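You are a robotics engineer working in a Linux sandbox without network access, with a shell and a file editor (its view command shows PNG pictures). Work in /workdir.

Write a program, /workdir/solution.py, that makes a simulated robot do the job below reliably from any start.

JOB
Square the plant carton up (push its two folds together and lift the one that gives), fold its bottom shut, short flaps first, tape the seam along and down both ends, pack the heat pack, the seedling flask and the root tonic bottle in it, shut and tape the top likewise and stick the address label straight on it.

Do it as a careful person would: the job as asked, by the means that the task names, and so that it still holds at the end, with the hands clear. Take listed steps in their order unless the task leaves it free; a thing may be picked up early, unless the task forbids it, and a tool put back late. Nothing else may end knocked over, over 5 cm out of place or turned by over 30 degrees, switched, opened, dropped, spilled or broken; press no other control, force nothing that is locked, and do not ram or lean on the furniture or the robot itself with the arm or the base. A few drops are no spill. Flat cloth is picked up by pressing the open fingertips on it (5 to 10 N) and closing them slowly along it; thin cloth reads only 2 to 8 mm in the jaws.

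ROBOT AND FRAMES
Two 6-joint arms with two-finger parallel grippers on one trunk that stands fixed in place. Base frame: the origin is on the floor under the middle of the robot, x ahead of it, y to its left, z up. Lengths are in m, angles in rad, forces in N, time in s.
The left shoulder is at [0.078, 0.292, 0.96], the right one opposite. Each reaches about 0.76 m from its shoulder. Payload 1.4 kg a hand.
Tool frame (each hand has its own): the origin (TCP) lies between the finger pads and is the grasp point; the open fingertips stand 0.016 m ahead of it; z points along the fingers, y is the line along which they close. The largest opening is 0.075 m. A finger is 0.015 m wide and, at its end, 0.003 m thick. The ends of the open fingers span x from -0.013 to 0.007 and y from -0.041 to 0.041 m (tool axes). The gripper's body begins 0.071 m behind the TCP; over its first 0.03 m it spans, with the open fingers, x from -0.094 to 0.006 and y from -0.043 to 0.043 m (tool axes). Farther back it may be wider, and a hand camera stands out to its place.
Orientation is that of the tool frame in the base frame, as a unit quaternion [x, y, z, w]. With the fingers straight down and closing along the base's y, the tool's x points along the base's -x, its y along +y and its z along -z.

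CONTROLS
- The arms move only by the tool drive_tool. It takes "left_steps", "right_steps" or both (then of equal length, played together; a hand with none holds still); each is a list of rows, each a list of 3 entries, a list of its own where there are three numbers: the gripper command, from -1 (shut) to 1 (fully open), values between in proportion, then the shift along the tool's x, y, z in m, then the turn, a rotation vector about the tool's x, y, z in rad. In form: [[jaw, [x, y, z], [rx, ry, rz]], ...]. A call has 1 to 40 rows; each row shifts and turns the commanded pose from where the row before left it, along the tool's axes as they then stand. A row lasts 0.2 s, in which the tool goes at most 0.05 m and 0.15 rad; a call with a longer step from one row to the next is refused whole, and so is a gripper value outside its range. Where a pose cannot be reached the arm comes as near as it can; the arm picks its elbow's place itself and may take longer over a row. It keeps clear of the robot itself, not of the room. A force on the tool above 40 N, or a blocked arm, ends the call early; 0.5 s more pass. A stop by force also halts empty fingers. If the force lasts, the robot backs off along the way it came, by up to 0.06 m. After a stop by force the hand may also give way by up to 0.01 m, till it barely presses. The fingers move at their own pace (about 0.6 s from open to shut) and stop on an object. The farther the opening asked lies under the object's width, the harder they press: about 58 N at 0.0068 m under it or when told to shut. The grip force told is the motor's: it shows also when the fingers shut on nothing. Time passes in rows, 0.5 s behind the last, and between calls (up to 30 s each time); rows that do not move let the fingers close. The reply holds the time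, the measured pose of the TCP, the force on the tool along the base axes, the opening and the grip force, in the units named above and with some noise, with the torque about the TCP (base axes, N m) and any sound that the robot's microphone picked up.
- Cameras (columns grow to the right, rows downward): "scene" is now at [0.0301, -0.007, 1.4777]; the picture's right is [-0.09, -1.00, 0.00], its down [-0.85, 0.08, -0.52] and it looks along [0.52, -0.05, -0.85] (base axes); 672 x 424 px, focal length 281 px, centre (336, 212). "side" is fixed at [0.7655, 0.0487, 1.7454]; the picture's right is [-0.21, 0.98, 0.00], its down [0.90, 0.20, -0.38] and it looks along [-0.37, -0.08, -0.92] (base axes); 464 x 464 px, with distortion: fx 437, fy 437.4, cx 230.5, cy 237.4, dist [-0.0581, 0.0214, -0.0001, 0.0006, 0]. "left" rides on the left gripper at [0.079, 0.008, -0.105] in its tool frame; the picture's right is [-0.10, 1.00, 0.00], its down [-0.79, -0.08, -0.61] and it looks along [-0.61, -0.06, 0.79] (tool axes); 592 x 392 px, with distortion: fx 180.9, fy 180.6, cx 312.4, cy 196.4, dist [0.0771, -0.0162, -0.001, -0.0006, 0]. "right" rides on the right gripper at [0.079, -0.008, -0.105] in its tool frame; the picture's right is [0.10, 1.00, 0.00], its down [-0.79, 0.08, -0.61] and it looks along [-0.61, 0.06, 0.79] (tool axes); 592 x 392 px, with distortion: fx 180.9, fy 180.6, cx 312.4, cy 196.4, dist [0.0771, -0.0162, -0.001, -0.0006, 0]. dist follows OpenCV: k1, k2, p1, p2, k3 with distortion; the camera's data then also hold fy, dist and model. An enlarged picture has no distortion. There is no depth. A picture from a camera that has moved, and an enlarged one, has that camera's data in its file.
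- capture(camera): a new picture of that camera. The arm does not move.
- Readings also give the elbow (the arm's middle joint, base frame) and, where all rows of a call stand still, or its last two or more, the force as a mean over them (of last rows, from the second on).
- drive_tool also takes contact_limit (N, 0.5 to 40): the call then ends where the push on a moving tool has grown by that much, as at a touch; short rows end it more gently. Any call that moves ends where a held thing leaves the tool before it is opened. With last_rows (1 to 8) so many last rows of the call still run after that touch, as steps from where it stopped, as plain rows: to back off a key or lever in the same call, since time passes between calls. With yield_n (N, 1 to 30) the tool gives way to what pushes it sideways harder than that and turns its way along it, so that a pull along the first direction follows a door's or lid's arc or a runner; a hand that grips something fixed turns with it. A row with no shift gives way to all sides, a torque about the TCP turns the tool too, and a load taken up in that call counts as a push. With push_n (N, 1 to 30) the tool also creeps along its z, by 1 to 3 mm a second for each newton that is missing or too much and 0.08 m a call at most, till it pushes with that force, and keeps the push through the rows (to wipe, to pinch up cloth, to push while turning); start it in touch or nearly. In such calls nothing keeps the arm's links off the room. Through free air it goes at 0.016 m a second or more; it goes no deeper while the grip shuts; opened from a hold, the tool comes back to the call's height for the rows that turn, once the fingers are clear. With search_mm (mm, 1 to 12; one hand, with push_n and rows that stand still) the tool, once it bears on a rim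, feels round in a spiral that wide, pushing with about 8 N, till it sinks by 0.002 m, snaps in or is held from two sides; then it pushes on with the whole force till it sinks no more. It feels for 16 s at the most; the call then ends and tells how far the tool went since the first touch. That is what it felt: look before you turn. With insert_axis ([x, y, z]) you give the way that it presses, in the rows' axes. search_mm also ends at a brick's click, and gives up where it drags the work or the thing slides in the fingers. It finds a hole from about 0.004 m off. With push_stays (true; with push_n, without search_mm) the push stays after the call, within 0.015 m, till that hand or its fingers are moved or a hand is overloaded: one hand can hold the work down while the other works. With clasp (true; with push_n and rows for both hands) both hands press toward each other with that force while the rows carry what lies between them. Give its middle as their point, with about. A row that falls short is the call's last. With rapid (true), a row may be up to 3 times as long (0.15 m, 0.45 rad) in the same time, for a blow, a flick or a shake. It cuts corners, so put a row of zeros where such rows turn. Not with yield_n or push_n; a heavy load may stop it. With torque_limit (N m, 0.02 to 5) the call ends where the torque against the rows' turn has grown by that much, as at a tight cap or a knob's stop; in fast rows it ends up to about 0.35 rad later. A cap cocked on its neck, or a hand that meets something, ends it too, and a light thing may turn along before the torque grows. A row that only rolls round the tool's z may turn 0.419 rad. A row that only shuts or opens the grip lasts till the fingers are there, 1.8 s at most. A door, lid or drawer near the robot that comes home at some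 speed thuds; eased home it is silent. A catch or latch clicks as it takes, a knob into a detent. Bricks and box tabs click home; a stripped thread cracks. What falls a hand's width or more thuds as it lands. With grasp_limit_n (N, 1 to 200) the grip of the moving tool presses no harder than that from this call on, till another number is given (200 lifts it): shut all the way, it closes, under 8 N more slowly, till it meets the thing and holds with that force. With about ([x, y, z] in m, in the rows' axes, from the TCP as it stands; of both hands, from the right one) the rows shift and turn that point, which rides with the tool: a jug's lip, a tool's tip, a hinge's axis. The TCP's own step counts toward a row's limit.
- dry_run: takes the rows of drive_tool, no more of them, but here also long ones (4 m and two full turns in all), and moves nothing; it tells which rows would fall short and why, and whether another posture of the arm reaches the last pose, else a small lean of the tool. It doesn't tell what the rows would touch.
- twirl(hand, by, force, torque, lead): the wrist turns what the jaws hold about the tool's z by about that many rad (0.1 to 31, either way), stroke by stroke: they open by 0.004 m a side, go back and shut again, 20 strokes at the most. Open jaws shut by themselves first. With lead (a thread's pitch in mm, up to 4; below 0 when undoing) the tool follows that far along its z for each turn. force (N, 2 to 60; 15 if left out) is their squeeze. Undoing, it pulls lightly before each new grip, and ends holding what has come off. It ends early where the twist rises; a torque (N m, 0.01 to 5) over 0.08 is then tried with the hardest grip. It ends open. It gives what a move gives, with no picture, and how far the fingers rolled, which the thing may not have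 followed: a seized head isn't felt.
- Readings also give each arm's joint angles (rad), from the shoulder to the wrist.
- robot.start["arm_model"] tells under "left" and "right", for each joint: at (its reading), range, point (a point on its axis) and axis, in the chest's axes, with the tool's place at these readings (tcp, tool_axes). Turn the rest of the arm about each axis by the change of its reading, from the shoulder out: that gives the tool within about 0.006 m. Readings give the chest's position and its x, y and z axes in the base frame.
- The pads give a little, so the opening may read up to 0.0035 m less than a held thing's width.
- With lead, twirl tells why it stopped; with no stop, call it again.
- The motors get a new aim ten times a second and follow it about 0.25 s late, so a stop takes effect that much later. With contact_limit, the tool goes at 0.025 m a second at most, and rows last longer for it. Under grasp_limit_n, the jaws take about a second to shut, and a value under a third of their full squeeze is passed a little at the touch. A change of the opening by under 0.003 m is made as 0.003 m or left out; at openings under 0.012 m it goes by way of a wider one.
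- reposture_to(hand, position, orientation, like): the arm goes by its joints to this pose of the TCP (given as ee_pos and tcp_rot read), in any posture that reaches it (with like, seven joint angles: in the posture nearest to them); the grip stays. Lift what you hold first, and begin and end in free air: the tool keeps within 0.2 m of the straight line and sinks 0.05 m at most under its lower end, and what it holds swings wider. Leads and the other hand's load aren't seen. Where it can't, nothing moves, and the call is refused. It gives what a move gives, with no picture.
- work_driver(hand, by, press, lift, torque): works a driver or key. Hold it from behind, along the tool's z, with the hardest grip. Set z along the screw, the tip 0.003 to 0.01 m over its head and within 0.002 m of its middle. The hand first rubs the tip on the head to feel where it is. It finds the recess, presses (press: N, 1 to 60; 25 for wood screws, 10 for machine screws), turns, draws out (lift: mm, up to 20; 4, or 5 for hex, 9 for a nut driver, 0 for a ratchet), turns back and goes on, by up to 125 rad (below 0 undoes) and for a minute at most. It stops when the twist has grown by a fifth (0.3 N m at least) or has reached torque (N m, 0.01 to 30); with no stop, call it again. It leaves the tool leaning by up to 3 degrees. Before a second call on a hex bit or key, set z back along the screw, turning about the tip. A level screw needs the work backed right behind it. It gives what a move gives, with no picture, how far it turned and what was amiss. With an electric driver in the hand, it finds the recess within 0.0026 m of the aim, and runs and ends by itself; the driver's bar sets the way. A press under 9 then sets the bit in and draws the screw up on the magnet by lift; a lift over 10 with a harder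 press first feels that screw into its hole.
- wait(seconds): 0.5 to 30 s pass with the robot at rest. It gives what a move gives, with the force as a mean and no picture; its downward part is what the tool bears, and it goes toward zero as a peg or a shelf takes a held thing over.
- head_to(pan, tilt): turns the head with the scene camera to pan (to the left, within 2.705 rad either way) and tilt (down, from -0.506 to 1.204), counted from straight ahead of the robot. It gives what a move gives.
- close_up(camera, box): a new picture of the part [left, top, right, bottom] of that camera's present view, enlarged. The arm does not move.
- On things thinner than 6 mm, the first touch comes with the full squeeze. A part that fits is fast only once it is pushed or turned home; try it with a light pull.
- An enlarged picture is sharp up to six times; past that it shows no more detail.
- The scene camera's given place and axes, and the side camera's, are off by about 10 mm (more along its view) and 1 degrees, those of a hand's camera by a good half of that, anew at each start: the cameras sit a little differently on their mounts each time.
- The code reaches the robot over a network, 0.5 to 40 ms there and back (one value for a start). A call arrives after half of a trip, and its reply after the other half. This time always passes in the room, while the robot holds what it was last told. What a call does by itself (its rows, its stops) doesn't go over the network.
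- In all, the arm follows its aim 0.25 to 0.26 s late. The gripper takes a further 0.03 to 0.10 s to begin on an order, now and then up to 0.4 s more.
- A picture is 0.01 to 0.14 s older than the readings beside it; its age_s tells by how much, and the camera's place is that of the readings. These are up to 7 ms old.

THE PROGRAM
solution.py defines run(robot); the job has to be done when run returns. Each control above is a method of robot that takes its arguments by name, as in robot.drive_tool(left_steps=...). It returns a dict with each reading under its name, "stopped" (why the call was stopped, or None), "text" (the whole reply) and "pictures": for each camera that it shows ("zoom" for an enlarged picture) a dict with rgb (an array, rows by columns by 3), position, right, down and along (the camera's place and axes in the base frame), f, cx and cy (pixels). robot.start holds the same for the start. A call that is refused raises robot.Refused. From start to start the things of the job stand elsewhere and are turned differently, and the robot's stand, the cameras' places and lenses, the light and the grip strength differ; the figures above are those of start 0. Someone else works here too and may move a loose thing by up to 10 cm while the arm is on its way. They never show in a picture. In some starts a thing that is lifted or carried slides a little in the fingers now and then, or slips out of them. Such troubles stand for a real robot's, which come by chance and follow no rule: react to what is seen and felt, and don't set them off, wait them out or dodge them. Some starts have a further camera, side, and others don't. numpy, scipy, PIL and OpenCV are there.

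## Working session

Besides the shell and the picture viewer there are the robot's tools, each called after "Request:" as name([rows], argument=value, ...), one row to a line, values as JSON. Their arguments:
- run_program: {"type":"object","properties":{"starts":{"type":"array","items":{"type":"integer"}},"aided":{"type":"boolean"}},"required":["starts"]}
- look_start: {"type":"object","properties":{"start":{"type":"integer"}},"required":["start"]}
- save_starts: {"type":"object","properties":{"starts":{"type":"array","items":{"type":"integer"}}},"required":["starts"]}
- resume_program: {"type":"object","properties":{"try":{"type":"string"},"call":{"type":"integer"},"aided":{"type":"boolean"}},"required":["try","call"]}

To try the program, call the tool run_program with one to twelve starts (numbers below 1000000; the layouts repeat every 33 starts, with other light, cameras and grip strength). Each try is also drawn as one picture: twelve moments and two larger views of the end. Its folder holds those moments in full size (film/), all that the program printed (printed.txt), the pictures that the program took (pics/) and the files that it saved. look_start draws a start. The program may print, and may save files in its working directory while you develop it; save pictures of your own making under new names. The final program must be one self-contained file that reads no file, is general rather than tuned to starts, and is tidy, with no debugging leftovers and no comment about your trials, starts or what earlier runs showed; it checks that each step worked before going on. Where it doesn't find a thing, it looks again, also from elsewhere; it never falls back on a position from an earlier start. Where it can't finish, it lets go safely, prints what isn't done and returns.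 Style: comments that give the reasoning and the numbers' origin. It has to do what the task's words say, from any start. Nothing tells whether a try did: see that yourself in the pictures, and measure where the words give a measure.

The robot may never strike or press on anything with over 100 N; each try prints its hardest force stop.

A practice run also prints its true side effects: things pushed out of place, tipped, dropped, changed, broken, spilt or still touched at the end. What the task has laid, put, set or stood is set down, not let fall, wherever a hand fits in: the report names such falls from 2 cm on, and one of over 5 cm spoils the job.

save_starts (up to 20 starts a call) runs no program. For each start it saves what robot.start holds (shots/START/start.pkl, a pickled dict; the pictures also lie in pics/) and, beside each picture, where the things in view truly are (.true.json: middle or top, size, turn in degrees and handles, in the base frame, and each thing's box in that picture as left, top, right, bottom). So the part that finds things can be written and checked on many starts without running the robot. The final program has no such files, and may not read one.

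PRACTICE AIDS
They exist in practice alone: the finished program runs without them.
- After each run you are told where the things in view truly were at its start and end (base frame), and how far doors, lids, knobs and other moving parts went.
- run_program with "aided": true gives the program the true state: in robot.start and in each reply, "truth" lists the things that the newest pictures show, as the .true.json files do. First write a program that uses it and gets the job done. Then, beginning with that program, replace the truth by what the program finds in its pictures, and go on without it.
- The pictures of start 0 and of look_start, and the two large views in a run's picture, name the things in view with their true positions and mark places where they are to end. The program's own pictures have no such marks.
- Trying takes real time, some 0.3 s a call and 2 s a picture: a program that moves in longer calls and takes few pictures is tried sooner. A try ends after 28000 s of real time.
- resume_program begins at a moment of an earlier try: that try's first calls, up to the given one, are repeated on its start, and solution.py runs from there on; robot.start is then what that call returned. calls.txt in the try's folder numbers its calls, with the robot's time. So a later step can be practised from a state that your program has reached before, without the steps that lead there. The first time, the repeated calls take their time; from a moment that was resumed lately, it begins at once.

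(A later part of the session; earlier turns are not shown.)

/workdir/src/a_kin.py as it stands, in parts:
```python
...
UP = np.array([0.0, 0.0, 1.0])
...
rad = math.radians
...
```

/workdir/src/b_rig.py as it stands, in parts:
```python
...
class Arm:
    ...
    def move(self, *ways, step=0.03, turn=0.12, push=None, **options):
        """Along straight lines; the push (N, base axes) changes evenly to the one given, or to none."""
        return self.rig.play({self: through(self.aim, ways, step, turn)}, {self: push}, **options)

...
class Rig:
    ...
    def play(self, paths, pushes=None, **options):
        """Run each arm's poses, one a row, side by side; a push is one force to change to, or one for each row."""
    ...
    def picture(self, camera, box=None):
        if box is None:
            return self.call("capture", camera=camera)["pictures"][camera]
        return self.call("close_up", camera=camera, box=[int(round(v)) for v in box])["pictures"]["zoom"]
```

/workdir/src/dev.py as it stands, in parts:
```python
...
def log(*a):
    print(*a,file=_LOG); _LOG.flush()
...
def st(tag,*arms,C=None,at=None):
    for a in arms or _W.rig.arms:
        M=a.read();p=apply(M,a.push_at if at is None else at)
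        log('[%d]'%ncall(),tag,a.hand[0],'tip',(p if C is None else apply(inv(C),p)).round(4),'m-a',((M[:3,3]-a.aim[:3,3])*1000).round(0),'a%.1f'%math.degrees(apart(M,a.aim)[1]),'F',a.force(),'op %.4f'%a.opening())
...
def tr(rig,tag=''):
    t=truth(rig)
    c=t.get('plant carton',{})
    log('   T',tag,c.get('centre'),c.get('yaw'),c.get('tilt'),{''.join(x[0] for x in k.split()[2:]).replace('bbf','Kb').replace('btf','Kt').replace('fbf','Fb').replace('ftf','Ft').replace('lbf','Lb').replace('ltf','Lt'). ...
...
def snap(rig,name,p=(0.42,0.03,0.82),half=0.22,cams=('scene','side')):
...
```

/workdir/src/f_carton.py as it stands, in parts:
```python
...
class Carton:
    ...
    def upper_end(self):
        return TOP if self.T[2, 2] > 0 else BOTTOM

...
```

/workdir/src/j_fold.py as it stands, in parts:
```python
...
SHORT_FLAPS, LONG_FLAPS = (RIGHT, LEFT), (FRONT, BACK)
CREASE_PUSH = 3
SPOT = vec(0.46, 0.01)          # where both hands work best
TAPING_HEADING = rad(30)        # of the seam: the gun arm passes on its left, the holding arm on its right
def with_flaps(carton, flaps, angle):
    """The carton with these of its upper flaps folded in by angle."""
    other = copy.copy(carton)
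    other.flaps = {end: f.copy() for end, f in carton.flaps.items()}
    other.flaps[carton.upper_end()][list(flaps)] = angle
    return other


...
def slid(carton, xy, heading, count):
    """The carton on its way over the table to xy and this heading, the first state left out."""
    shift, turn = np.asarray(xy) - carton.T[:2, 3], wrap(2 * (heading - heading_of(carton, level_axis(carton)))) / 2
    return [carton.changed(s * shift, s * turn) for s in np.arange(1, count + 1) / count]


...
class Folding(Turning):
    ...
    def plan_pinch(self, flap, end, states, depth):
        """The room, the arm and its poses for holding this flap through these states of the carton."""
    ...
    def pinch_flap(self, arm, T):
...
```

```bash
cd /workdir && cat src/b_rig.py src/g_job.py
```

```text
# ------------------------------------------------------------------- motion

HANDS = ("left", "right")
OPEN, SHUT = 1.0, -1.0
MAX_OPENING = 0.075
TIP = 0.016                                 # the fingertips' place along the tool's z
STIFFNESS = vec(80, 80, 80, 12, 12, 12)     # N m per rad: each joint's torque over its lag, from the readings
LAG = vec(0.004, 0.011, 0.009, 0.010, 0.010, 0.008)     # rad by which friction holds each joint back
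MOST_GIVE = vec(0.105, 0.32)                # m and rad: a tool that stands farther short of its command counts as blocked


class Failed(Exception):
    """A step did not work."""


class Mishap(Failed):
    """A step did not work, but may do so when it is tried again from a new look."""


def jaw_for(width):
    return float(np.clip(2 * width / MAX_OPENING - 1, -1, 1))


def line(A, B, step=0.03, turn=0.12):
    """Poses from A (left out) to B, no more than step (m) and turn (rad) apart."""
    d, a = apart(A, B)
    n = max(1, math.ceil(max(d / step, a / turn) - 1e-6))
    return [blend(A, B, (i + 1) / n) for i in range(n)]


def through(A, ways, step=0.03, turn=0.12):
    out = []
    for B in ways:
        out += line(A, B, step, turn)
        A = B
    return out


class Arm:
    """One arm, steered by true tool poses in the base frame.

    The motors' readings differ from true poses by the joints' zero offsets and a shift of the whole arm.
    The joints are soft springs with friction, so the command is the aim plus what each joint will lag by:
    its friction, the load's weight and the push that is wanted.
    """

    def __init__(self, rig, hand):
        self.rig, self.hand = rig, hand
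        self.offset, self.shift = np.zeros(6), np.zeros(3)
        self.jaw = jaw_for(self.opening())
        self.weight, self.weight_at = 0.0, np.zeros(3)
        self.push_at = vec(0, 0, TIP)       # where in the tool frame a push acts
        self.load = None                    # the name of what the jaws hold
        self.told, self.told_is_sure = self.motor_pose(), True
        self.restart()

    def restart(self):
        """Aim at where the arm is, with no push, as at the start and after a stop."""
        self.aim = self.read()
        self.lead, self.trim = np.zeros(6), np.zeros(6)
        self.push = np.zeros(3)

    def confirm_told(self):
        """In free air: give the commanded pose outright, for after a stop it is only known roughly."""
        if not self.told_is_sure:
            self.rig.call("reposture_to", hand=self.hand, position=self.told[:3, 3].tolist(),
                          orientation=Rotation.from_matrix(self.told[:3, :3]).as_quat().tolist())
            self.told_is_sure = True

    def motor_pose(self):
        reply = self.rig.reply
        return pose(reply[self.hand + "_ee_pos"], Rotation.from_quat(reply[self.hand + "_tcp_rot"]).as_matrix())

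    def joints(self):
        return ik(self.hand, self.motor_pose())[0]

    def tool_at(self, q):
        return shifted(fk(self.hand, q + self.offset), self.shift)

    def read(self):
        return self.tool_at(self.joints())

    def solve(self, T):
        """The motors' angles for a true pose, and their margin to the joints' ends."""
        q, margin = ik(self.hand, shifted(T, -self.shift), self.offset)
        return q - self.offset, margin

    def margin(self, T):
        return self.solve(T)[1]

    def set_offset(self, offset, shift):
        q = self.solve(self.aim)[0]
        self.offset, self.shift = offset, shift
        self.aim = self.tool_at(q)

    def opening(self):
        return self.rig.reply[self.hand + "_opening"]

    def force(self):
        return np.array(self.rig.reply[self.hand + "_contact_force"])

    def command(self, T, push):
        """Take T as the next aim; returns the motor pose to ask for."""
        q = self.solve(T)[0]
        change = q - self.solve(self.aim)[0]
        self.aim = T
        self.lead = np.clip(self.lead + 10 * change, -LAG, LAG)
        self.trim = self.trim * math.exp(-np.linalg.norm(change) / 0.5)     # a trim holds near its posture only
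        tool, points, axes = chain(self.hand, q + self.offset)
        moment = (np.cross(apply(tool, self.push_at) - points, push)
                  + np.cross(apply(tool, self.weight_at) - points, self.weight * UP))
        give = np.sum(axes * moment, 1) / STIFFNESS
        give /= max(1.0, *(apart(tool, fk(self.hand, q + self.offset + give)) / MOST_GIVE))
        q = q + self.lead + self.trim + give
        return fk(self.hand, np.clip(q, Q_LOW + 0.005, Q_HIGH - 0.005))

    def move(self, *ways, step=0.03, turn=0.12, push=None, **options):
        """Along straight lines; the push (N, base axes) changes evenly to the one given, or to none."""
        return self.rig.play({self: through(self.aim, ways, step, turn)}, {self: push}, **options)

    def move_by(self, d, **options):
        return self.move(shifted(self.aim, d), **options)

    def arc(self, T, start=None):
        """The path to T that is straight in the joints; unlike a straight line it never leaves their range."""
        a, b = self.solve(self.aim if start is None else start)[0], self.solve(T)[0]
        fine = [self.tool_at(a + (b - a) * s) for s in np.linspace(0, 1, 21)]
        worst = np.max([apart(A, B) for A, B in zip(fine, fine[1:])], axis=0)
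        n = max(1, math.ceil(20 * max(worst[0] / 0.035, worst[1] / 0.11)))
        return [self.tool_at(a + (b - a) * (i + 1) / n) for i in range(n)]

    def swing(self, T):
        return self.rig.play({self: self.arc(T)})

    def grip(self, jaw, force=None):
        self.jaw = jaw
        options = {} if force is None else {"grasp_limit_n": force}
        self.rig.play({self: [self.aim]}, {self: self.push}, **options)
        return self.opening()

    def settle(self, tolerance=0.001, tries=4):
        """In free air: trim each joint until the tool reads its aim."""
        for _ in range(tries):
            d, a = apart(self.read(), self.aim)
            if d < tolerance and a < 12 * tolerance:
                break
            error = self.solve(self.aim)[0] - self.joints()
            off = np.abs(error) > tolerance * vec(1, 1, 1, 2, 2, 5)
            self.lead = np.where(off, 0.8 * LAG * np.sign(error), self.lead)
            self.trim = np.clip(self.trim + np.where(off, error, 0) * 0.9, -0.1, 0.1)
            aim = self.aim
            try:
                self.rig.play({self: [aim]}, {self: self.push})
            except Mishap as stop:      # a loaded arm that hardly moves can pass for blocked
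                if "blocked" not in str(stop):
                    raise
                self.told = self.command(aim, self.push)
                self.confirm_told()
                break


class Rig:
    """The robot with its two arms and its last readings."""

    def __init__(self, robot):
        self.robot = robot
        self.reply = robot.start
        self.left, self.right = self.arms = [Arm(self, hand) for hand in HANDS]

    def arm(self, hand):
        return self.left if hand == "left" else self.right

    def call(self, name, **args):
        reply = getattr(self.robot, name)(**args)
        if "left_ee_pos" in reply:
            self.reply = reply
        return reply

    def play(self, paths, pushes=None, **options):
        """Run each arm's poses, one a row, side by side; a push is one force to change to, or one for each row."""
        n, commands = max(len(p) for p in paths.values()), {}
        for arm, path in paths.items():
            push = (pushes or {}).get(arm)
            push = np.zeros(3) if push is None else np.asarray(push, float)
            pushed = push if push.ndim == 2 else np.linspace(arm.push, push, n + 1)[1:]
            commands[arm] = [arm.command(path[min(i, len(path) - 1)], pushed[i]) for i in range(n)]
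            arm.push = pushed[-1]
        try:
            while n:
                done = self.drive(commands, options)
                commands, n = {arm: c[done:] for arm, c in commands.items()}, n - done
        except Mishap:
            for arm in paths:
                arm.restart()
            raise

    def drive(self, commands, options):
        """Send as many of these motor poses as one call takes, and return how many are behind us.

        drive_tool's rows count from the commanded pose, which the robot does not tell, so it is tracked here.
        """
        poses, ends = {arm: [arm.told] for arm in commands}, []
        for goals in zip(*commands.values()):
            parts = max(len(line(p[-1], T, 0.048, 0.145)) for p, T in zip(poses.values(), goals))
            if ends and ends[-1] + parts > 40:
                break
            for p, T in zip(poses.values(), goals):
                p += [blend(p[-1], T, (k + 1) / parts) for k in range(parts)]
            ends.append(len(p) - 1)
        reply = self.call("drive_tool", **options, **{
            arm.hand + "_steps": [[arm.jaw, D[:3, 3].tolist(), rotvec(D[:3, :3]).tolist()] for D in map(np.matmul, map(inv, p), p[1:])]
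            for arm, p in poses.items()})
        # A stop ends the call, and so does a row that falls short.
        stop = re.match(r"stopped in row (\d+) \((left|right)", reply["stopped"] or "")
        short = {hand: (int(row), float(d), float(a)) for hand, row, d, a in re.findall(
            r"(left|right) hand out of reach.*?row (\d+).*?short by ([\d.]+) m and ([\d.]+) rad", reply["text"])}
        row = int(stop[1]) if stop else min((s[0] for s in short.values()), default=ends[-1])
        for arm, p in poses.items():
            arm.told = arm.motor_pose() if reply["stopped"] else p[row]
            if arm.hand in short and not reply["stopped"]:
                d, a = apart(p[row - 1], p[row])
                back = short[arm.hand][1] / d if d > 0.2 * a else short[arm.hand][2] / max(a, 1e-6)
                arm.told = blend(p[row], p[row - 1], min(1.0, back))
            arm.told_is_sure &= not (reply["stopped"] or short)
        # Fingers that merely lose touch with something count as having lost a held thing, too.
        if reply["stopped"] and not (stop and "held thing" in reply["stopped"] and self.arm(stop[2]).load is None):
            raise Mishap(reply["stopped"])
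        if any(d > 0.015 or a > 0.08 for _, d, a in short.values()):
            raise Mishap("an arm was held back short of its aim")
        return max(1, sum(end <= row for end in ends))

    def move_both(self, left, right, step=0.03, turn=0.12, pushes=(None, None), **options):
        goals = dict(zip(self.arms, (left, right)))
        n = max(len(line(arm.aim, T, step, turn)) for arm, T in goals.items())
        return self.play({arm: [blend(arm.aim, T, (i + 1) / n) for i in range(n)] for arm, T in goals.items()},
                         dict(zip(self.arms, pushes)), **options)

    def picture(self, camera, box=None):
        if box is None:
            return self.call("capture", camera=camera)["pictures"][camera]
        return self.call("close_up", camera=camera, box=[int(round(v)) for v in box])["pictures"]["zoom"]


# ---------------------------------------------------------- moving about safely

class Room:
    """What stands where, and ways for the arms that keep off it."""

    def __init__(self, rig):
        self.rig = rig
        self.things, self.places = {}, {}       # the shapes to keep off, and the loose things' own frames
        self.held = {hand: np.zeros((0, 4)) for hand in HANDS}      # balls in the tool frame for what a hand carries

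    def other(self, arm):
        return self.rig.right if arm is self.rig.left else self.rig.left

    def balls(self, arm, T=None, opening=None):
        T = arm.aim if T is None else T
        opening = max(arm.opening(), (arm.jaw + 1) / 2 * MAX_OPENING) if opening is None else opening
        return np.vstack([placed_balls(T, self.held[arm.hand]), body_balls(arm.hand, T, opening)])

    def hiding(self):
        return np.vstack([self.balls(arm, arm.read()) for arm in self.rig.arms])

    def gaps(self, arm, T, skip=(), opening=None, beside=None):
        """The room (m) that the arm has at T: to its joints' ends, the robot's body, the other arm and each thing."""
        balls = self.balls(arm, T, opening)
        gaps = [arm.margin(T) / 8, own_gap(balls) - 0.015]
        if "arm" not in skip:
            gaps.append(balls_gap(balls, self.balls(self.other(arm)) if beside is None else beside))
        if "table" not in skip:
            gaps.append((balls[:, 2] - balls[:, 3]).min() - TABLE)
        return vec(*gaps, *(t.gap(balls) for name, t in self.things.items() if name not in skip))

    def gap(self, *args):
        return self.gaps(*args).min()

    def travel(self, arm, T, skip=()):
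        """Swing to T, by way of other poses if the direct way comes nearer to anything than its two ends do."""
        if arm.margin(T) < -0.02:
            raise Failed("the %s arm cannot reach where it has to go" % arm.hand)
        start, beside, rng = arm.aim, self.balls(self.other(arm)), np.random.default_rng(0)
        ends = np.minimum(self.gaps(arm, start, skip), self.gaps(arm, T, skip))
        need = np.minimum(ends - 0.003, np.r_[0.01, 0.015, 0.045, [0.03] * (len(ends) - 3)])
        lifts = [vec(*d) for d in ((0, 0, 0.06), (0, 0, 0.12), (-0.04, 0, 0.2), (-0.04, 0.08 * SIDE[arm.hand], 0.06))]
        routes = [[]] + [[shifted(P, d)] for d in lifts for P in (T, start)]
        routes += [[shifted(start, a), shifted(T, b)] for a in lifts for b in lifts]
        routes += [[shifted(start, d), PARK[arm.hand], shifted(T, d)] for d in lifts]
        a, b = arm.solve(start)[0], arm.solve(T)[0]
        routes += [[arm.tool_at(q + rng.normal(0, 0.35, 6) - vec(0, 0.2, 0, 0, 0, 0)) for q in middles]
                   for middles in [[(a + b) / 2]] * 40 + [[a, b]] * 80]
        best, way = -1.0, None
        for ways in routes:
            if any(arm.margin(P) < 0.05 for P in ways):
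                continue
            path, spare = sum((arm.arc(B, A) for A, B in zip([start] + ways, ways + [T])), []), 0.0
            for P in path:
                spare = min(spare, (self.gaps(arm, P, skip, None, beside) - need).min())
                if spare <= best:
                    break
            if spare > best:
                best, way = spare, path
            if best == 0:
                break
        if best < -0.015:
            raise Failed("the %s arm finds no free way" % arm.hand)
        self.rig.play({arm: way})

    def park(self, *arms):
        for arm in arms or self.rig.arms:
            if apart(arm.aim, PARK[arm.hand])[0] > 0.02:
                self.travel(arm, PARK[arm.hand])
            arm.confirm_told()

    def carton_room(self, states):
        """The least room between the carton, in these states, and the other things."""
        points = np.vstack([t.shell() for name, t in self.things.items() if name != "carton"] + [vec(9, 0, 0, 0)])
        return min(carton.hull().gap(points) for carton in states)

    def room_on(self, arm, way, cartons, opening, floor, pinched=None):
        """The least room along a way on which the fingertips, and nothing else, touch the carton.

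        Near the tips the room is counted in proportion, as an angle. Gives up once it is under floor.
        """
        room = min(arm.margin(T) for T in way) / 8
        depth = (TIP - hand_balls(opening)[:, 2]) / 0.07
        for T, carton in zip(way, cartons):
            if room < floor:
                break
            balls = self.balls(arm, T, opening)[len(self.held[arm.hand]):]
            gaps = carton.gaps(balls)
            if pinched is not None:
                gaps[:FINGER_BALLS] = carton.gaps(balls[:FINGER_BALLS], pinched)
            gaps[:len(depth)] = np.where(depth > 0.2, gaps[:len(depth)] / np.clip(depth, 0.2, 1), 1)
            room = min(room, gaps.min(), self.gap(arm, T, ("arm", "carton"), opening))
        return room

    def best_ways(self, options, cartons, openings, enough=0.02, pinched=None):
        """Of each arm's ways (a pose for each of these states of the carton) the one, or the pair, with most room.

        The options come in the order of preference. Returns the index for each arm, and the room.
        """
        ranked = []
        for arm, ways in options.items():
            rooms, opening = [], openings[arm]
            for way in ways:
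                rooms.append(min(enough, self.room_on(arm, way, cartons, opening, max(rooms, default=-1) - 0.012, pinched)))
                if rooms.count(enough) == 12:
                    break
            ranked.append([(i, rooms[i], [self.balls(arm, T, opening) for T in ways[i]])
                           for i in sorted(range(len(rooms)), key=lambda i: -rooms[i])[:12]])
        if len(ranked) == 1:
            return ranked[0][0][:2]
        best = (None, None, -1.0)
        for i, room_i, balls_i in ranked[0]:
            for k, room_k, balls_k in ranked[1]:
                if min(room_i, room_k) > best[2]:
                    room = min(room_i, room_k, min(map(balls_gap, balls_i, balls_k)) - 0.015)
                    best = max(best, (i, k, room), key=lambda b: b[2])
        return best
```

```bash
cd /workdir && ./mont 1 1000 runs/093_start53/s_328_bent.png runs/093_start53/s_344_end.png; cat src/k_tape.py
```

```text
# --------------------------------------------------------------------- taping
# The gun's frame lies in its handle: x toward the roller, y toward the side of the roll, z along the roll's axis.
# It lays tape toward its -y, and the blade behind the roller bites when the handle is leant far back.

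ROLLER, ROLLER_RADIUS = vec(0.236, -0.033, 0), 0.012
GUN_WEIGHT, GUN_MIDDLE = 4.0, vec(0.115, 0.015, 0)
HANDLE_WIDTH = 0.022
FINGER_EDGE = vec(0.005, 0, TIP)        # where sloping fingers touch a level face
# The tape takes from about 4.5 N on and drags with 1 N. Card slides at a quarter of its load, between hand and
# top alike, so the hand that holds the carton presses with as much as it can without counting as blocked.
WALL_PUSH, TOP_PUSH, DRAG, HOLD_PUSH = 5.7, 8.0, 1.1, 15.0
TAB = 0.055                             # how far the roller goes down each end
STRETCHES = ("near end", "top", "far end")
FIRST_LEAN, LAST_LEAN = rad(8), rad(-52)
# The wrist cannot roll far enough to hold the gun upright in the grip in which it can take it from its place,
# so the gun is laid down crosswise and taken again with the hand turned round.
WORK_GRIP = pose((0.04, 0, -0.004), frame(-UP, -EY))
CARRYING_GRIPS = [pose(WORK_GRIP[:3, 3], rot(EY, -rad(lean)) @ frame(-UP, EY)) for lean in (0, 8, 16, 24, 32, 40)]
GUN_BALLS = np.array([(x, 0, 0, 0.017) for x in np.linspace(-0.045, 0.075, 6)] + [(*ROLL, 0.03)]
                     + [(*(ROLL + vec(0.044 * math.cos(a), 0.044 * math.sin(a), z)), 0.011)
                        for a in np.arange(14) * math.pi / 7 for z in (-0.018, 0.018)]
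                     + [(x, y, z, 0.012) for x, y in (ROLLER[:2], (0.215, -0.018), (0.19, -0.02), (0.195, 0.005)) for z in (-0.016, 0.016)])
ROLL_FACE = [("green", disc(ROLL + 0.025 * UP, 0.037, 0.0), True), ("tape", disc(ROLL + 0.025 * UP, 0.054, 0.0), True)]


def seam_frame(carton):
    """At the middle of the shut upper face: x along the seam, away from the robot, z up."""
    s = unit(carton.T[:3, 0] * (1, 1, 0))
    s *= np.sign(s[0] + s[1])
    return pose(carton.T[:3, 3] + RIM * UP, np.column_stack([s, np.cross(UP, s), UP]))


def gun_pose(x, z, lean, y=0.0):
    """In the seam's frame: the gun with the roller's middle at (x, y, z) and the handle leant back by lean."""
    R = rot(EY, -lean) @ np.column_stack([-UP, -EX, EY])
    return pose(vec(x, y, z) - R @ ROLLER, R)


def hold_pose(x, heading, slope, z=0.0):
    """In the seam's frame: the open right hand with a fingertip on each long flap."""
    return tip_pose(vec(x, 0, z), pointing(rad(heading), rad(slope), math.pi), FINGER_EDGE)


class Taping(Folding):
    """The left hand works the gun while the right hand holds the flaps down."""

    def take_gun(self, grip):
        arm = self.rig.left
        arm.jaw = OPEN
        T = self.reach_for("gun", arm, lambda: (lean_in(arm, shifted(self.places["gun"] @ grip, 0.08 * UP)), self.places["gun"] @ grip))
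        arm.move(shifted(T, 0.035 * UP))
        arm.settle()
        arm.move(T, step=0.012)
        arm.settle()
        self.pick_up(arm, "gun", grip, HANDLE_WIDTH, 200)
        if self.gun_home is None:
            self.gun_home = self.taken[0]
        self.hold_gun(grip)
        arm.move_by(0.04 * UP)
        arm.move(lean_in(arm, shifted(T, 0.12 * UP)))

    def hold_gun(self, grip):
        arm = self.rig.left
        self.taken, self.held["left"] = (self.taken[0], grip), placed_balls(inv(grip), GUN_BALLS)
        arm.weight, arm.weight_at, arm.push_at = GUN_WEIGHT, apply(inv(grip), GUN_MIDDLE), apply(inv(grip), ROLLER)

    def see_grip(self):
        """The work grip as it really is: the gun can slide and tilt between the pads, and its roll shows how far."""
        T, view = self.rig.left.read(), self.eyes.look("left")
        maps = colour_maps(view, plan_grid(0.3, 0.6, -0.2, 0.2, TABLE, 0.01))

        def gun(x):
            return T @ inv(pose(WORK_GRIP[:3, 3] + (x[0], 0, x[1]), rot(EY, x[2]) @ WORK_GRIP[:3, :3]))

        G, share = max((fit_parts(view, maps, ROLL_FACE, lambda x: gun(x + (slide, 0, tilt)), (0.01, 0.003, 0.1))
                        for slide in (0, -0.008, -0.016, 0.008) for tilt in (0, -0.08, -0.16, 0.08)), key=lambda fit: fit[1])
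        note("grip", (inv(G) @ T)[:3, 3] - WORK_GRIP[:3, 3], "roller", apply(WORK_GRIP @ inv(T) @ G, ROLLER) - ROLLER, "share %.2f" % share)
        if DEBUG: DEBUG("grip")
        if share < 0.1:
            raise Mishap("the gun sits badly in the hand")
        return inv(G) @ T

    def lay_gun(self, G, grip):
        arm = self.rig.left
        self.travel(arm, lean_in(arm, shifted(G @ grip, 0.12 * UP)))
        arm.move(shifted(G @ grip, 0.04 * UP), shifted(G @ grip, 0.02 * UP))
        arm.settle(0.002)
        arm.move(G @ grip, step=0.005)
        arm.load, arm.weight = None, 0.0
        arm.move(arm.aim)
        arm.grip(OPEN)
        self.held["left"] = np.zeros((0, 4))
        arm.move(shifted(G @ grip, 0.035 * UP), lean_in(arm, shifted(G @ grip, 0.08 * UP)))
        self.put("gun", G)

    def carry_gun(self, G):
        """Lay the gun at G, with the fingers as upright as the reach allows."""
        arm = self.rig.left
        grip = max(CARRYING_GRIPS, key=lambda grip: min(0.12, *(arm.margin(shifted(P @ grip, 0.04 * UP)) for P in (G, self.places["gun"]))))
        self.take_gun(grip)
        self.lay_gun(G, grip)

    def crosswise(self):
        """A place for the gun on the free front of the bench, square to the arm and far to the left."""
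        arm, others, best = self.rig.left, [t for name, t in self.things.items() if name != "gun"], (-1.0, None)
        for x in self.table_edge + vec(-0.02, 0.005, 0.03, 0.055, 0.08):
            for y in self.bench_edge + np.arange(0.04, 0.22, 0.02):
                R = rot(UP, math.atan2(y + 0.09 - BASE_Y, x - 0.09 - BASE_X) - rad(95))
                G = pose(vec(x, y, FRAME_Z["gun"]) - R @ ROLL, R)
                room = min(clearance(placed_balls(G, GUN_BALLS), others),
                           *(self.gap(arm, shifted(G @ grip, z * UP), ("arm", "gun", "table"), MAX_OPENING)
                             for grip in (WORK_GRIP, CARRYING_GRIPS[0]) for z in (0, 0.04)))
                best = max(best, (min(room, 0.015) + 0.03 * (y - x), G), key=lambda b: b[0])
        return best[1]

    def roller(self):
        """Where the roller's middle is in the seam's frame."""
        arm = self.rig.left
        return apply(inv(self.seam) @ arm.read(), arm.push_at)

    def steer(self, x, z, lean, along, up, step=0.005):
        """Take the roller to (x, z) with this push, and keep it over the seam. Returns where it got to."""
        self.rig.left.move(self.seam @ gun_pose(x, z, lean, self.across) @ self.taken[1], step=step, turn=0.07,
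                           push=self.seam[:3, :3] @ vec(along, 0, up))
        self.sounds += self.rig.reply.get("heard") or ""
        at = self.roller()
        self.across = np.clip(self.across - 0.6 * at[1], -0.015, 0.015)
        note("steer", vec(x, z, lean, along, up), at, self.rig.reply.get("heard"))
        return at

    def expect_tape(self, stretch, rips):
        """The tape rips off its roll audibly for every 2 cm that are laid."""
        note("rips", stretch, self.sounds.count("rip"))
        if self.sounds.count("rip") >= rips:
            self.taped.add((self.carton.upper_end(), stretch))
        self.sounds = ""
        if (self.carton.upper_end(), stretch) not in self.taped:
            raise Mishap("the tape did not take on the " + stretch)

    def shut_long_flaps(self):
        """Catch both sprung flaps from above. Near their free edges they take less force to hold down."""
        arm, S = self.rig.right, self.seam
        arm.jaw, arm.push_at = OPEN, FINGER_EDGE
        self.travel(arm, S @ hold_pose(0.04, 10, 45, 0.09))
        self.check_carton()
        arm.move(S @ hold_pose(0.04, 10, 45, 0.06))
        arm.settle()
        arm.move(S @ hold_pose(0.04, 10, 45, 0.042), step=0.006)
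        for z, opening, force in ((0.03, 0.075, 7), (0.015, 0.075, 10), (0.006, 0.05, 12), (0.0, 0.05, 13)):
            arm.jaw = jaw_for(opening)
            arm.move(S @ hold_pose(0.04, 10, 45, z), step=0.005, push=-force * UP)
        self.set_carton(with_flaps(self.carton, LONG_FLAPS, math.pi / 2), self.carton)
        self.rig.call("wait", seconds=SET_TIME)
        note("shut", apply(inv(S) @ arm.read(), FINGER_EDGE))
        if apply(inv(S) @ arm.read(), FINGER_EDGE)[2] > 0.015:
            raise Mishap("the long flaps do not shut")

    def hold_aside(self):
        """Swing the holding arm aside to make room for the gun."""
        arm = self.rig.right
        arm.jaw = OPEN
        arm.move(self.seam @ hold_pose(0.04, 60, 28), turn=0.06, push=-11 * UP)
        arm.move(arm.aim, push=-HOLD_PUSH * UP)
        note("held", apply(inv(self.seam) @ arm.read(), FINGER_EDGE))

    def lift_hold(self):
        arm = self.rig.right
        arm.move(arm.aim, push=-4 * UP)
        arm.move_by(0.05 * UP, step=0.01)

    def tape_first_end(self):
        """Up the near wall and round its edge. The soft arm would spring past the edge, so the push is eased there."""
        r, lean = ROLLER_RADIUS, FIRST_LEAN
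        self.across, self.sounds = 0.0, ""
        near = self.seam @ gun_pose(-END - r - 0.025, -TAB, lean)
        self.travel(self.rig.left, near @ self.taken[1])
        self.hold_gun(self.see_grip())
        self.rig.left.move(near @ self.taken[1])
        self.rig.left.settle(0.0015, 3)
        self.steer(-END - r, -TAB, lean, 0, 0)
        wall = self.steer(-END - r, -TAB, lean, 2, 0)[0]
        self.steer(wall, -TAB, lean, 4, 0)
        self.steer(wall, -TAB, lean, WALL_PUSH, DRAG / 2)
        for z in (-0.04, -0.022, -0.008):
            at = self.steer(wall, z, lean, WALL_PUSH, DRAG)
        wall = self.steer(wall, z, lean, 2, DRAG)[0]
        while self.steer(wall, z := z + 0.004, lean, 2, DRAG)[0] < wall + 0.008 and z < 0.03:
            pass
        edge = wall + r - 0.004        # the grip gives
        for x in edge + np.arange(0.012, 0.03, 0.004):
            if self.steer(x, r, lean, DRAG / 2, -1)[0] > edge + 0.01:
                break
        for force in (4, TOP_PUSH):
            self.steer(x, r, lean, DRAG / 2, -force)
        self.steer(edge + 0.045, r, lean, DRAG / 2, -TOP_PUSH)
        self.expect_tape("near end", 2)
        self.see_grip()
        return edge

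    def tape_top(self, edge):
        r = ROLLER_RADIUS
        self.lift_hold()
        self.park(self.rig.right)
        for s in np.arange(1, 6) / 5:
            self.steer(edge + 0.04 + s * (2 * END - 0.07), r, FIRST_LEAN + s * (LAST_LEAN - FIRST_LEAN), DRAG / 2, -TOP_PUSH, 0.008)
        self.expect_tape("top", 4)
        self.see_grip()
        arm, T = self.rig.right, self.seam @ hold_pose(-0.04, 20, 45)
        self.travel(arm, shifted(T, 0.03 * UP))
        arm.settle(0.002)
        arm.move(T, step=0.008, push=-3 * UP)
        arm.move(T, push=-9 * UP)
        arm.move(T, push=-HOLD_PUSH * UP)

    def tape_last_end(self, edge):
        r, lean, x = ROLLER_RADIUS, LAST_LEAN, edge - 0.014
        self.steer(x, r, lean, DRAG / 2, -TOP_PUSH)
        top = self.steer(x, r, lean, DRAG / 2, -2.5)[2]
        while self.steer(x := x + 0.004, top, lean, DRAG / 2, -2.5)[2] > top - 0.009 and x < edge + 0.03:
            pass
        for z in np.arange(-0.012, -0.03, -0.004):
            if self.steer(edge + r, z, lean, -1, -DRAG / 2)[2] < -0.01:
                break
        wall = self.steer(edge + r, z, lean, -3, -DRAG / 2)[0]
        for z in (z, -0.035, -TAB):
            self.steer(wall, z, lean, -WALL_PUSH, -DRAG / 2)
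        self.steer(wall, -TAB, lean, 0, 0)
        self.steer(wall + 0.02, -TAB + 0.01, rad(-42), 0, 0)
        self.steer(wall + 0.025, 0.06, rad(-25), 0, 0, 0.012)
        self.expect_tape("far end", 1)

    def tape_seam(self):
        self.seam = seam_frame(self.carton)
        self.shut_long_flaps()
        self.hold_aside()
        edge = self.tape_first_end()
        self.tape_top(edge)
        self.tape_last_end(edge + 2 * END)
        self.lift_hold()
        self.park(self.rig.right)
```

View /tmp/a.png

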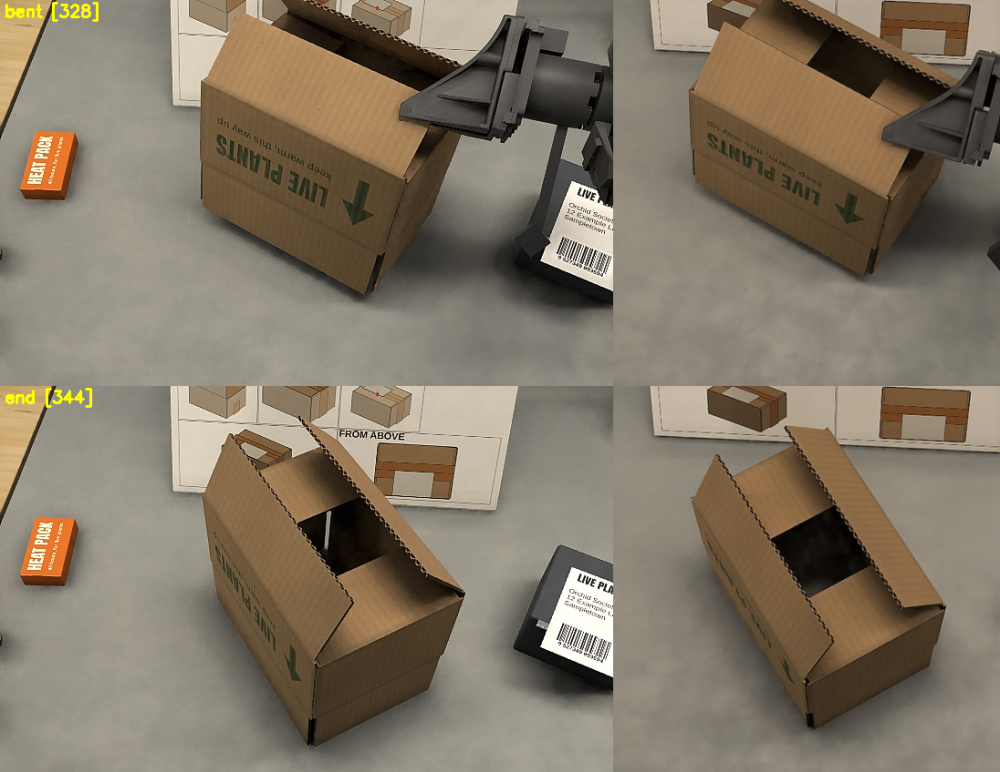

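```bash
cd /workdir && for d in runs/092_start* runs/087_start*; do echo $d; awk '/===== 6/{f=1} /===== 7/{f=0} f' $d/log.txt | grep -E "pinch . right|^   T" | awk '{print substr($0,1,150)}' | (head -1; tail -2); done 2>/dev/null | head -80
```

```text
runs/092_start34
[313] pinch 0 right 42 0.011143144505698078
runs/092_start36
[340] pinch 0 right 42 0.01332877045400399
runs/092_start39
runs/092_start42
[337] pinch 0 right 42 0.013235075090849594
runs/092_start51
runs/092_start53
[317] pinch 0 right 42 0.006680038324471854
runs/092_start61
runs/092_start65
runs/087_start36
   T  [0.368, -0.109, 0.871] -102.0 90 {'Rb': 93.3, 'Rt': 0.0, 'rw': 87.4}
runs/087_start37
   T  [0.466, 0.082, 0.854] -91.0 93 {}
runs/087_start39
runs/087_start42
runs/087_start51
runs/087_start53
runs/087_start61
runs/087_start65
```

```bash
cd /workdir && cat src/d_room.py src/dev.py | head -220
```

```text
# ----------------------------------------------------------------- clearance
# The gripper's outline was measured in enlarged pictures. Each finger is a wedge, straight along the
# tool's +x side, where the camera stands out on its stalk.

FINGER = ((0.016, -0.003, 0.008, 0.003), (0.005, -0.014, 0.009, 0.004), (-0.006, -0.025, 0.010, 0.006),
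          (-0.023, -0.043, 0.010, 0.015), (-0.040, -0.062, 0.010, 0.025), (-0.052, -0.090, 0.010, 0.028),
          (-0.066, -0.090, 0.010, 0.030))  # z, from x, to x, thickness


def hand_balls(opening):
    """Balls (x, y, z, radius) in the tool frame that stand for the gripper."""
    balls = [(x, s * (opening / 2 + y), z, 0.0) for z, x0, x1, thick in FINGER for s in (-1, 1) for y in (0, thick)
             for x in np.linspace(x0, x1, 2 + int((x1 - x0) / 0.03))]
    balls += [(x, y, -0.077, 0.010) for x in (-0.085, -0.057, -0.028, 0.0) for y in (-0.035, -0.012, 0.012, 0.035)]
    balls += [(-0.044, 0, z, 0.031) for z in (-0.10, -0.125)] + [(-0.08, 0, -0.098, 0.014)]
    balls += [(x, 0, -0.122, 0.008) for x in (-0.005, 0.012, 0.029, 0.046, 0.063)] + [(0.087, 0, -0.117, 0.021)]
    return np.array(balls)


FINGER_BALLS = np.count_nonzero(hand_balls(0)[:, 3] == 0)       # these come first


def arm_balls(hand, q):
    """Balls that stand for the wrist's motors and the two links."""
    _, (_, shoulder, elbow, pitch, wrist, _), axes = chain(hand, q)
    balls = [(*wrist, 0.042), (*pitch, 0.045)] + [(*(wrist + 0.04 * axes[4]), 0.04)]
    balls += [(*(pitch + (elbow - pitch) * s), 0.045) for s in np.arange(1, 6) / 5]
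    return np.array(balls + [(*(elbow + (shoulder - elbow) * s), 0.05) for s in (0.25, 0.5, 0.75)])


def placed_balls(T, balls):
    return np.column_stack([apply(T, balls[:, :3]), balls[:, 3]])


def body_balls(hand, T, opening):
    return np.vstack([placed_balls(T, hand_balls(opening)), arm_balls(hand, ik(hand, T)[0])])


def balls_gap(a, b):
    return (np.linalg.norm(a[:, None, :3] - b[:, :3], axis=2) - a[:, 3:] - b[:, 3]).min()


class Thing:
    """A box, or an upright cylinder, about the pose T."""

    def __init__(self, T, half, is_round=False):
        self.T, self.half, self.is_round = T, np.asarray(half, float), is_round

    def gap(self, balls):
        p = np.abs((balls[:, :3] - self.T[:3, 3]) @ self.T[:3, :3])
        if self.is_round:
            p = np.column_stack([np.hypot(p[:, 0], p[:, 1]) - self.half[0], p[:, 2] - self.half[2]])
        else:
            p = p - self.half
        return (np.linalg.norm(np.maximum(p, 0), axis=1) + np.minimum(p.max(1), 0) - balls[:, 3]).min()

    def rim(self):
        """Points round its upper edge."""
        if self.is_round:
            return placed_balls(self.T, np.array([(math.cos(a), math.sin(a), 1, 0) for a in np.arange(16) * math.pi / 8]) * (*self.half, 0))
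        return self.footprint() + vec(0, 0, self.half[2], 0)

    def shell(self):
        """Points round its top, its middle and its foot."""
        top = self.rim() if self.is_round else self.rim()[::2]
        return np.vstack([top - vec(0, 0, s * self.half[2], 0) for s in (0, 1, 2)])

    def footprint(self):
        """Balls along its outline, at half its height."""
        if self.is_round:
            return np.array([[*self.T[:3, 3], self.half[0]]])
        s = np.linspace(-1, 1, 9)
        return placed_balls(self.T, np.array([(a, b, 0, 0) for a in s for b in s if 1 in (abs(a), abs(b))]) * (*self.half, 0))


# The robot's own platform, head pole and arm columns, fitted to what dry_run refuses.
OWN_BODY = [Thing(pose((0.0, 0.0, 0.75)), (0.16, 0.48, 0.10)), Thing(pose((0.0, 0.0, 1.1)), (0.045, 0.045, 0.5), True)]
OWN_COLUMNS = [Thing(pose((BASE_X, s * BASE_Y, 0.9)), (0.045, 0.045, 0.13), True) for s in (1, -1)]


def own_gap(balls):
    return min(clearance(balls, OWN_BODY), clearance(balls[:-4], OWN_COLUMNS))      # the last balls are the upper arm


def clearance(balls, things):
    return min((t.gap(balls) for t in things), default=1.0)


def tip_pose(point, R, at=(0.002, 0.0, TIP)):
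    """The tool pose with axes R whose point at (the shut fingertips, unless given) lies at point."""
    return pose(point - R @ np.asarray(at, float), R)


def pointing(heading, slope, roll):
    """Tool axes with the fingers toward heading and down by slope; at roll 0 the camera is on top."""
    return rot(UP, heading) @ rot(EY, slope) @ frame(EX, -EY) @ rot(UP, roll)


def lean_in(arm, T, point=None):
    """T, tipped about point, or its own origin, toward the arm's shoulder by as little as brings it well within reach."""
    point = T[:3, 3] if point is None else point
    axis = np.cross(point - (BASE_X, SIDE[arm.hand] * BASE_Y, 0), UP)
    tipped = (turned(T, point, axis, a) for a in np.radians(np.arange(0, 42, 2)))
    return next((P for P in tipped if arm.margin(P) > 0.1), T)

import pickle, sys, time as _time
np.set_printoptions(precision=4,suppress=True,linewidth=170)
_LOG=open('log.txt','w')
_REC=[]
_N0=0
_STATE=None
def ncall(): return _N0+len(_REC)
def log(*a):
    print(*a,file=_LOG); _LOG.flush()
_call=Rig.call
def _c(self,name,**args):
    r=_call(self,name,**args)
    _REC.append(dict(n=ncall()+1,name=name,args=args,aim={a.hand:a.aim for a in self.arms},told={a.hand:a.told for a in self.arms},r={k:v for k,v in r.items() if k!='pictures'},last={k:v for k,v in self.reply.items() if k not in('pictures','arm_model','truth','text')},
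        pics={c:{a:b for a,b in p.items() if a!='rgb'} for c,p in r['pictures'].items()}))
    if r['stopped'] or 'out of reach' in r['text']:
        log('  !! call',ncall(),name,r['stopped'],[l for l in r['text'].split('\n') if 'reach' in l])
    return r
Rig.call=_c
def st(tag,*arms,C=None,at=None):
    for a in arms or _W.rig.arms:
        M=a.read();p=apply(M,a.push_at if at is None else at)
        log('[%d]'%ncall(),tag,a.hand[0],'tip',(p if C is None else apply(inv(C),p)).round(4),'m-a',((M[:3,3]-a.aim[:3,3])*1000).round(0),'a%.1f'%math.degrees(apart(M,a.aim)[1]),'F',a.force(),'op %.4f'%a.opening())
def truth(rig,keys=None):
    for r in _REC[::-1]:
        if 'truth' in r['r']: return {t['name']:t for t in r['r']['truth']}
    return {t['name']:t for t in rig.robot.start['truth']}
def tr(rig,tag=''):
    t=truth(rig)
    c=t.get('plant carton',{})
    log('   T',tag,c.get('centre'),c.get('yaw'),c.get('tilt'),{''.join(x[0] for x in k.split()[2:]).replace('bbf','Kb').replace('btf','Kt').replace('fbf','Fb').replace('ftf','Ft').replace('lbf','Lb').replace('ltf','Lt').replace('rbf','Rb').replace('rtf','Rt'):v['now'] for k,v in sorted(t.items()) if 'now' in v and 'plant carton' in k})
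def dump():
    pickle.dump(_REC,open('rec.pkl','wb'))
def zoom_at(rig,cam,p,half,name=None):
    if cam not in _W.eyes.wide: _W.eyes.wide[cam]=View(rig.picture(cam))
    v=_W.eyes.wide[cam] if cam=='side' else _W.eyes.lens(cam)
    u=v.project(np.array(p));r=v.f[0]*half/apply(inv(v.T),p)[2];rx=r*v.size[0]/v.size[1]
    pic=rig.picture(cam,[max(0,u[0]-rx),max(0,u[1]-r),min(v.size[0],u[0]+rx),min(v.size[1],u[1]+r)])
    if name: cv2.imwrite(name+'.png',pic['rgb'][:,:,::-1])
    return pic
def snap(rig,name,p=(0.42,0.03,0.82),half=0.22,cams=('scene','side')):
    ims=[]
    for cam in cams:
        try:
            if cam in HANDS: im=rig.picture(cam)['rgb']
            else: im=zoom_at(rig,cam,p,half)['rgb']
        except Exception as e:
            log('snap',cam,e); continue
        ims.append(cv2.resize(im,(im.shape[1]*424//im.shape[0],424),interpolation=cv2.INTER_AREA))
    im=np.hstack(ims)[:,:,::-1].copy()
    cv2.putText(im,name+' [%d]'%ncall(),(5,18),0,0.6,(0,255,255),2)
    cv2.imwrite('s_%03d_%s.png'%(ncall(),name),im)
def note(*a): log('[%d]'%ncall(),*a)
_FT=find_thing;_NV=[0]
def find_thing(view,name,region,yaws=None):
    r=_FT(view,name,region,yaws)
    if (r[1]<0.75 or view.f[0]<200) and _NV[0]<40:
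        _NV[0]+=1;t=truth(_W.rig) if aided(_W) else {}
        pickle.dump((view.__dict__,name,region,r,_W.places.get(name),t),open('v_%03d_%s.pkl'%(ncall(),name[:4]),'wb'))
    return r
class W: pass
import io
class _P(pickle.Pickler):
    def persistent_id(self,o):
        if o is _W.rig.robot: return 'robot'
        if isinstance(o,type) and globals().get(o.__name__) is o and o.__name__ in _OWN: return 'c:'+o.__name__
        if isinstance(o,np.ndarray) and o.ndim==3 and o.dtype==np.uint8: return 'img'
def _load(b,robot):
    class U(pickle.Unpickler):
        def persistent_load(self,k): return robot if k=='robot' else None if k=='img' else globals()[k[2:]]
    return U(io.BytesIO(b)).load()
def ckpt(w,name):
    reply=w.rig.reply;w.rig.reply={k:v for k,v in reply.items() if k not in('pictures','arm_model','truth','text')}
    f=io.BytesIO();_P(f,4).dump(w.__dict__);w.rig.reply=reply
    pickle.dump((ncall(),f.getvalue()),open('ck_%s.pkl'%name,'wb'))
    log('CKPT',name,ncall())
_OWN=('Carton','Thing','Room','Rig','Arm','Eyes','View','Job')
def run(robot):
    global _N0
    w=Job.__new__(Job) if 'Job' in globals() else W()
    if _STATE:
        _N0,b=pickle.loads(_STATE);w.__dict__.update(_load(b,robot))
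        if 'left_ee_pos' in robot.start: w.rig.reply=robot.start
    elif 'Job' in globals(): w.__init__(robot)
    else:
        w.rig=Rig(robot); w.eyes=Eyes(w.rig)
    global _W; _W=w
    try: main(w)
    except Exception:
        import traceback; log(traceback.format_exc()); print('EXC',traceback.format_exc().strip().split(chr(10))[-1][:100])
    finally: dump()
_NAMES={'heat pack':'heat pack','seedling flask':'flask','root tonic bottle':'bottle','address label':'label','green tape gun':'gun'}
def aided(w): return 'truth' in w.rig.robot.start or any('truth' in r['r'] for r in _REC)
def tt(w):
    if not aided(w): return
    t=truth(w.rig);tr(w.rig)
    log('   I',' '.join('%s %s y%.0f t%.0f;'%(n,np.round(t[k]['handles'][0] if n=='gun' else t[k]['centre'],3).tolist(),t[k]['yaw'],t[k].get('tilt',0)) for k,n in _NAMES.items() if k in t))
```

```bash
cd /workdir && cat > exp/c2.py <<'E'
def main(w):
    self=w
    flap = min(LONG_FLAPS, key=lambda flap: self.carton.flaps[self.carton.upper_end()][flap])
    place=(SPOT+(0.02,0),rad(60));goal=(SPOT,TAPING_HEADING)
    states = [self.carton] + slid(self.carton, *place, 8)
    states += [with_flaps(states[-1], [flap], rad(a)) for a in (*np.linspace(6, 73, 12), 65, 57, 49, 42)]
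    states += slid(states[-1], *(goal or place), 8)
    room,arm,way=self.plan_pinch(flap, self.carton.upper_end(), states, 0.015)
    log(self.carton.flaps,self.carton.angle)
    self.pinch_flap(arm, way[0]);st('pinched',arm);snap(w.rig,'pinched',arm.aim[:3,3],0.08,('scene','side'));tr(w.rig)
    arm.move(*way[1:9], step=0.012, turn=0.06);st('slid',arm);w.rig.picture('scene');tr(w.rig)
    arm.move(arm.aim, push=-CREASE_PUSH * UP);st('push',arm);w.rig.picture('scene');tr(w.rig)
    for k in range(9,21,2):
        self.rig.play({arm: way[k:k+2]}, {arm: arm.push});st('roll%d'%k,arm)
        snap(w.rig,'roll%d'%k,arm.aim[:3,3],0.08,('scene','side'));tr(w.rig)
E
./mk exp/c2.py 92 6 53
```

```text
resume try runs/092_start53 call 317
```

Request:
resume_program(try="runs/092_start53", call=317, aided=true)

```text
start 53: the program ran to its end; ended at 509 s after 30 calls; force stops 0; side effects: mo carton front bottom is still touched; mo carton back bottom is still touched; picture: runs/094_start53/film.png
truly, at the start (base frame, m): plant carton middle [0.391, 0.063, 0.742], turned -90.0 degrees; heat pack middle [0.524, 0.239, 0.751], turned 78.0 degrees; plant carton inside top [0.342, 0.063, 0.818], turned -90.0 degrees; seedling flask middle [0.342, 0.248, 0.779], turned -91.0 degrees; root tonic bottle middle [0.406, 0.241, 0.781], turned -82.0 degrees; address label middle [0.468, -0.282, 0.815], turned -112.0 degrees; plant carton back bottom flap middle [0.297, -0.087, 0.751], turned to 0.0 degrees (shut 90.0, open 0.0); plant carton back wall middle [0.391, -0.087, 0.751], turned to 178.0 degrees (shut 90.0, open 0.0); plant carton front bottom flap middle [0.297, 0.063, 0.742], turned to 0.0 degrees (shut 90.0, open 0.0); plant carton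 left bottom flap middle [0.301, 0.098, 0.748], turned to 0.0 degrees (shut 90.0, open 0.0); plant carton left wall middle [0.391, 0.098, 0.748], turned to 2.0 degrees (shut 90.0, open 0.0); plant carton left top flap middle [0.481, 0.098, 0.748], turned to 0.0 degrees (shut 90.0, open 0.0); plant carton back top flap middle [0.485, -0.087, 0.751], turned to 0.0 degrees (shut 90.0, open 0.0); green tape gun middle [0.475, 0.378, 0.769], turned 1.0 degrees; plant carton front top flap middle [0.485, 0.063, 0.742], turned to 0.0 degrees (shut 90.0, open 0.0); label feeder middle [0.492, -0.292, 0.777], turned -112.0 degrees
truly, at the end (base frame, m): plant carton middle [0.442, 0.042, 0.896], turned -123.0 degrees; heat pack middle [0.54, 0.343, 0.751], turned 4.0 degrees; plant carton inside top [0.512, -0.004, 0.933], turned -123.0 degrees; seedling flask middle [0.328, 0.386, 0.779], turned -73.0 degrees; root tonic bottle middle [0.41, 0.385, 0.781], turned -73.0 degrees; address label middle [0.468, -0.282, 0.815], turned -112.0 degrees; plant carton right bottom flap middle [0.471, -0.069, 0.931], turned to 93.5 degrees (shut 90.0, open 0.0); plant carton front bottom flap middle [0.476, 0.019, 0.972], turned to 47.2 degrees (shut 90.0, open 0.0); plant carton right wall middle [0.443, -0.095, 0.882], turned to 87.4 degrees (shut 90.0, open 0.0); plant carton back bottom flap middle [0.556, -0.041, 0.959], turned to 40.9 degrees (shut 90.0, open 0.0); plant carton back wall middle [0.566, -0.046, 0.872], turned to 92.6 degrees (shut 90.0, open 0.0); plant carton left bottom flap middle [0.55, 0.056, 0.935], turned to 91.7 degrees (shut 90.0, open 0.0); plant carton right top flap middle [0.432, -0.086, 0.793], turned to -0.0 degrees (shut 90.0, open 0.0); plant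 carton front top flap middle [0.431, 0.051, 0.804], turned to 0.7 degrees (shut 90.0, open 0.0); plant carton left wall middle [0.565, 0.092, 0.886], turned to 87.4 degrees (shut 90.0, open 0.0); plant carton back top flap middle [0.554, -0.036, 0.779], turned to 0.6 degrees (shut 90.0, open 0.0)
truly, parts that move: plant carton back bottom flap turns from 90 (shut) to 0 (open) degrees: 0 at the start, 0 to 40.9 on the way, 40.9 at the end; plant carton back wall turns from 90 (shut) to 0 (open) degrees: 178 at the start, 92.3 to 178 on the way, 92.6 at the end; plant carton front bottom flap turns from 90 (shut) to 0 (open) degrees: 0 at the start, -1.4 to 49.5 on the way, 47.2 at the end; plant carton left bottom flap turns from 90 (shut) to 0 (open) degrees: 0 at the start, 0 to 91.7 on the way, 91.7 at the end; plant carton left wall turns from 90 (shut) to 0 (open) degrees: 2 at the start, 2 to 87.7 on the way, 87.4 at the end; plant carton left top flap turns from 90 (shut) to 0 (open) degrees: 0 at the start, 0 to 0 on the way, 0 at the end; plant carton back top flap turns from 90 (shut) to 0 (open) degrees: 0 at the start, 0 to 2.5 on the way, 0.6 at the end; plant carton front top flap turns from 90 (shut) to 0 (open) degrees: 0 at the start, 0 to 1 on the way, 0.7 at the end
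```

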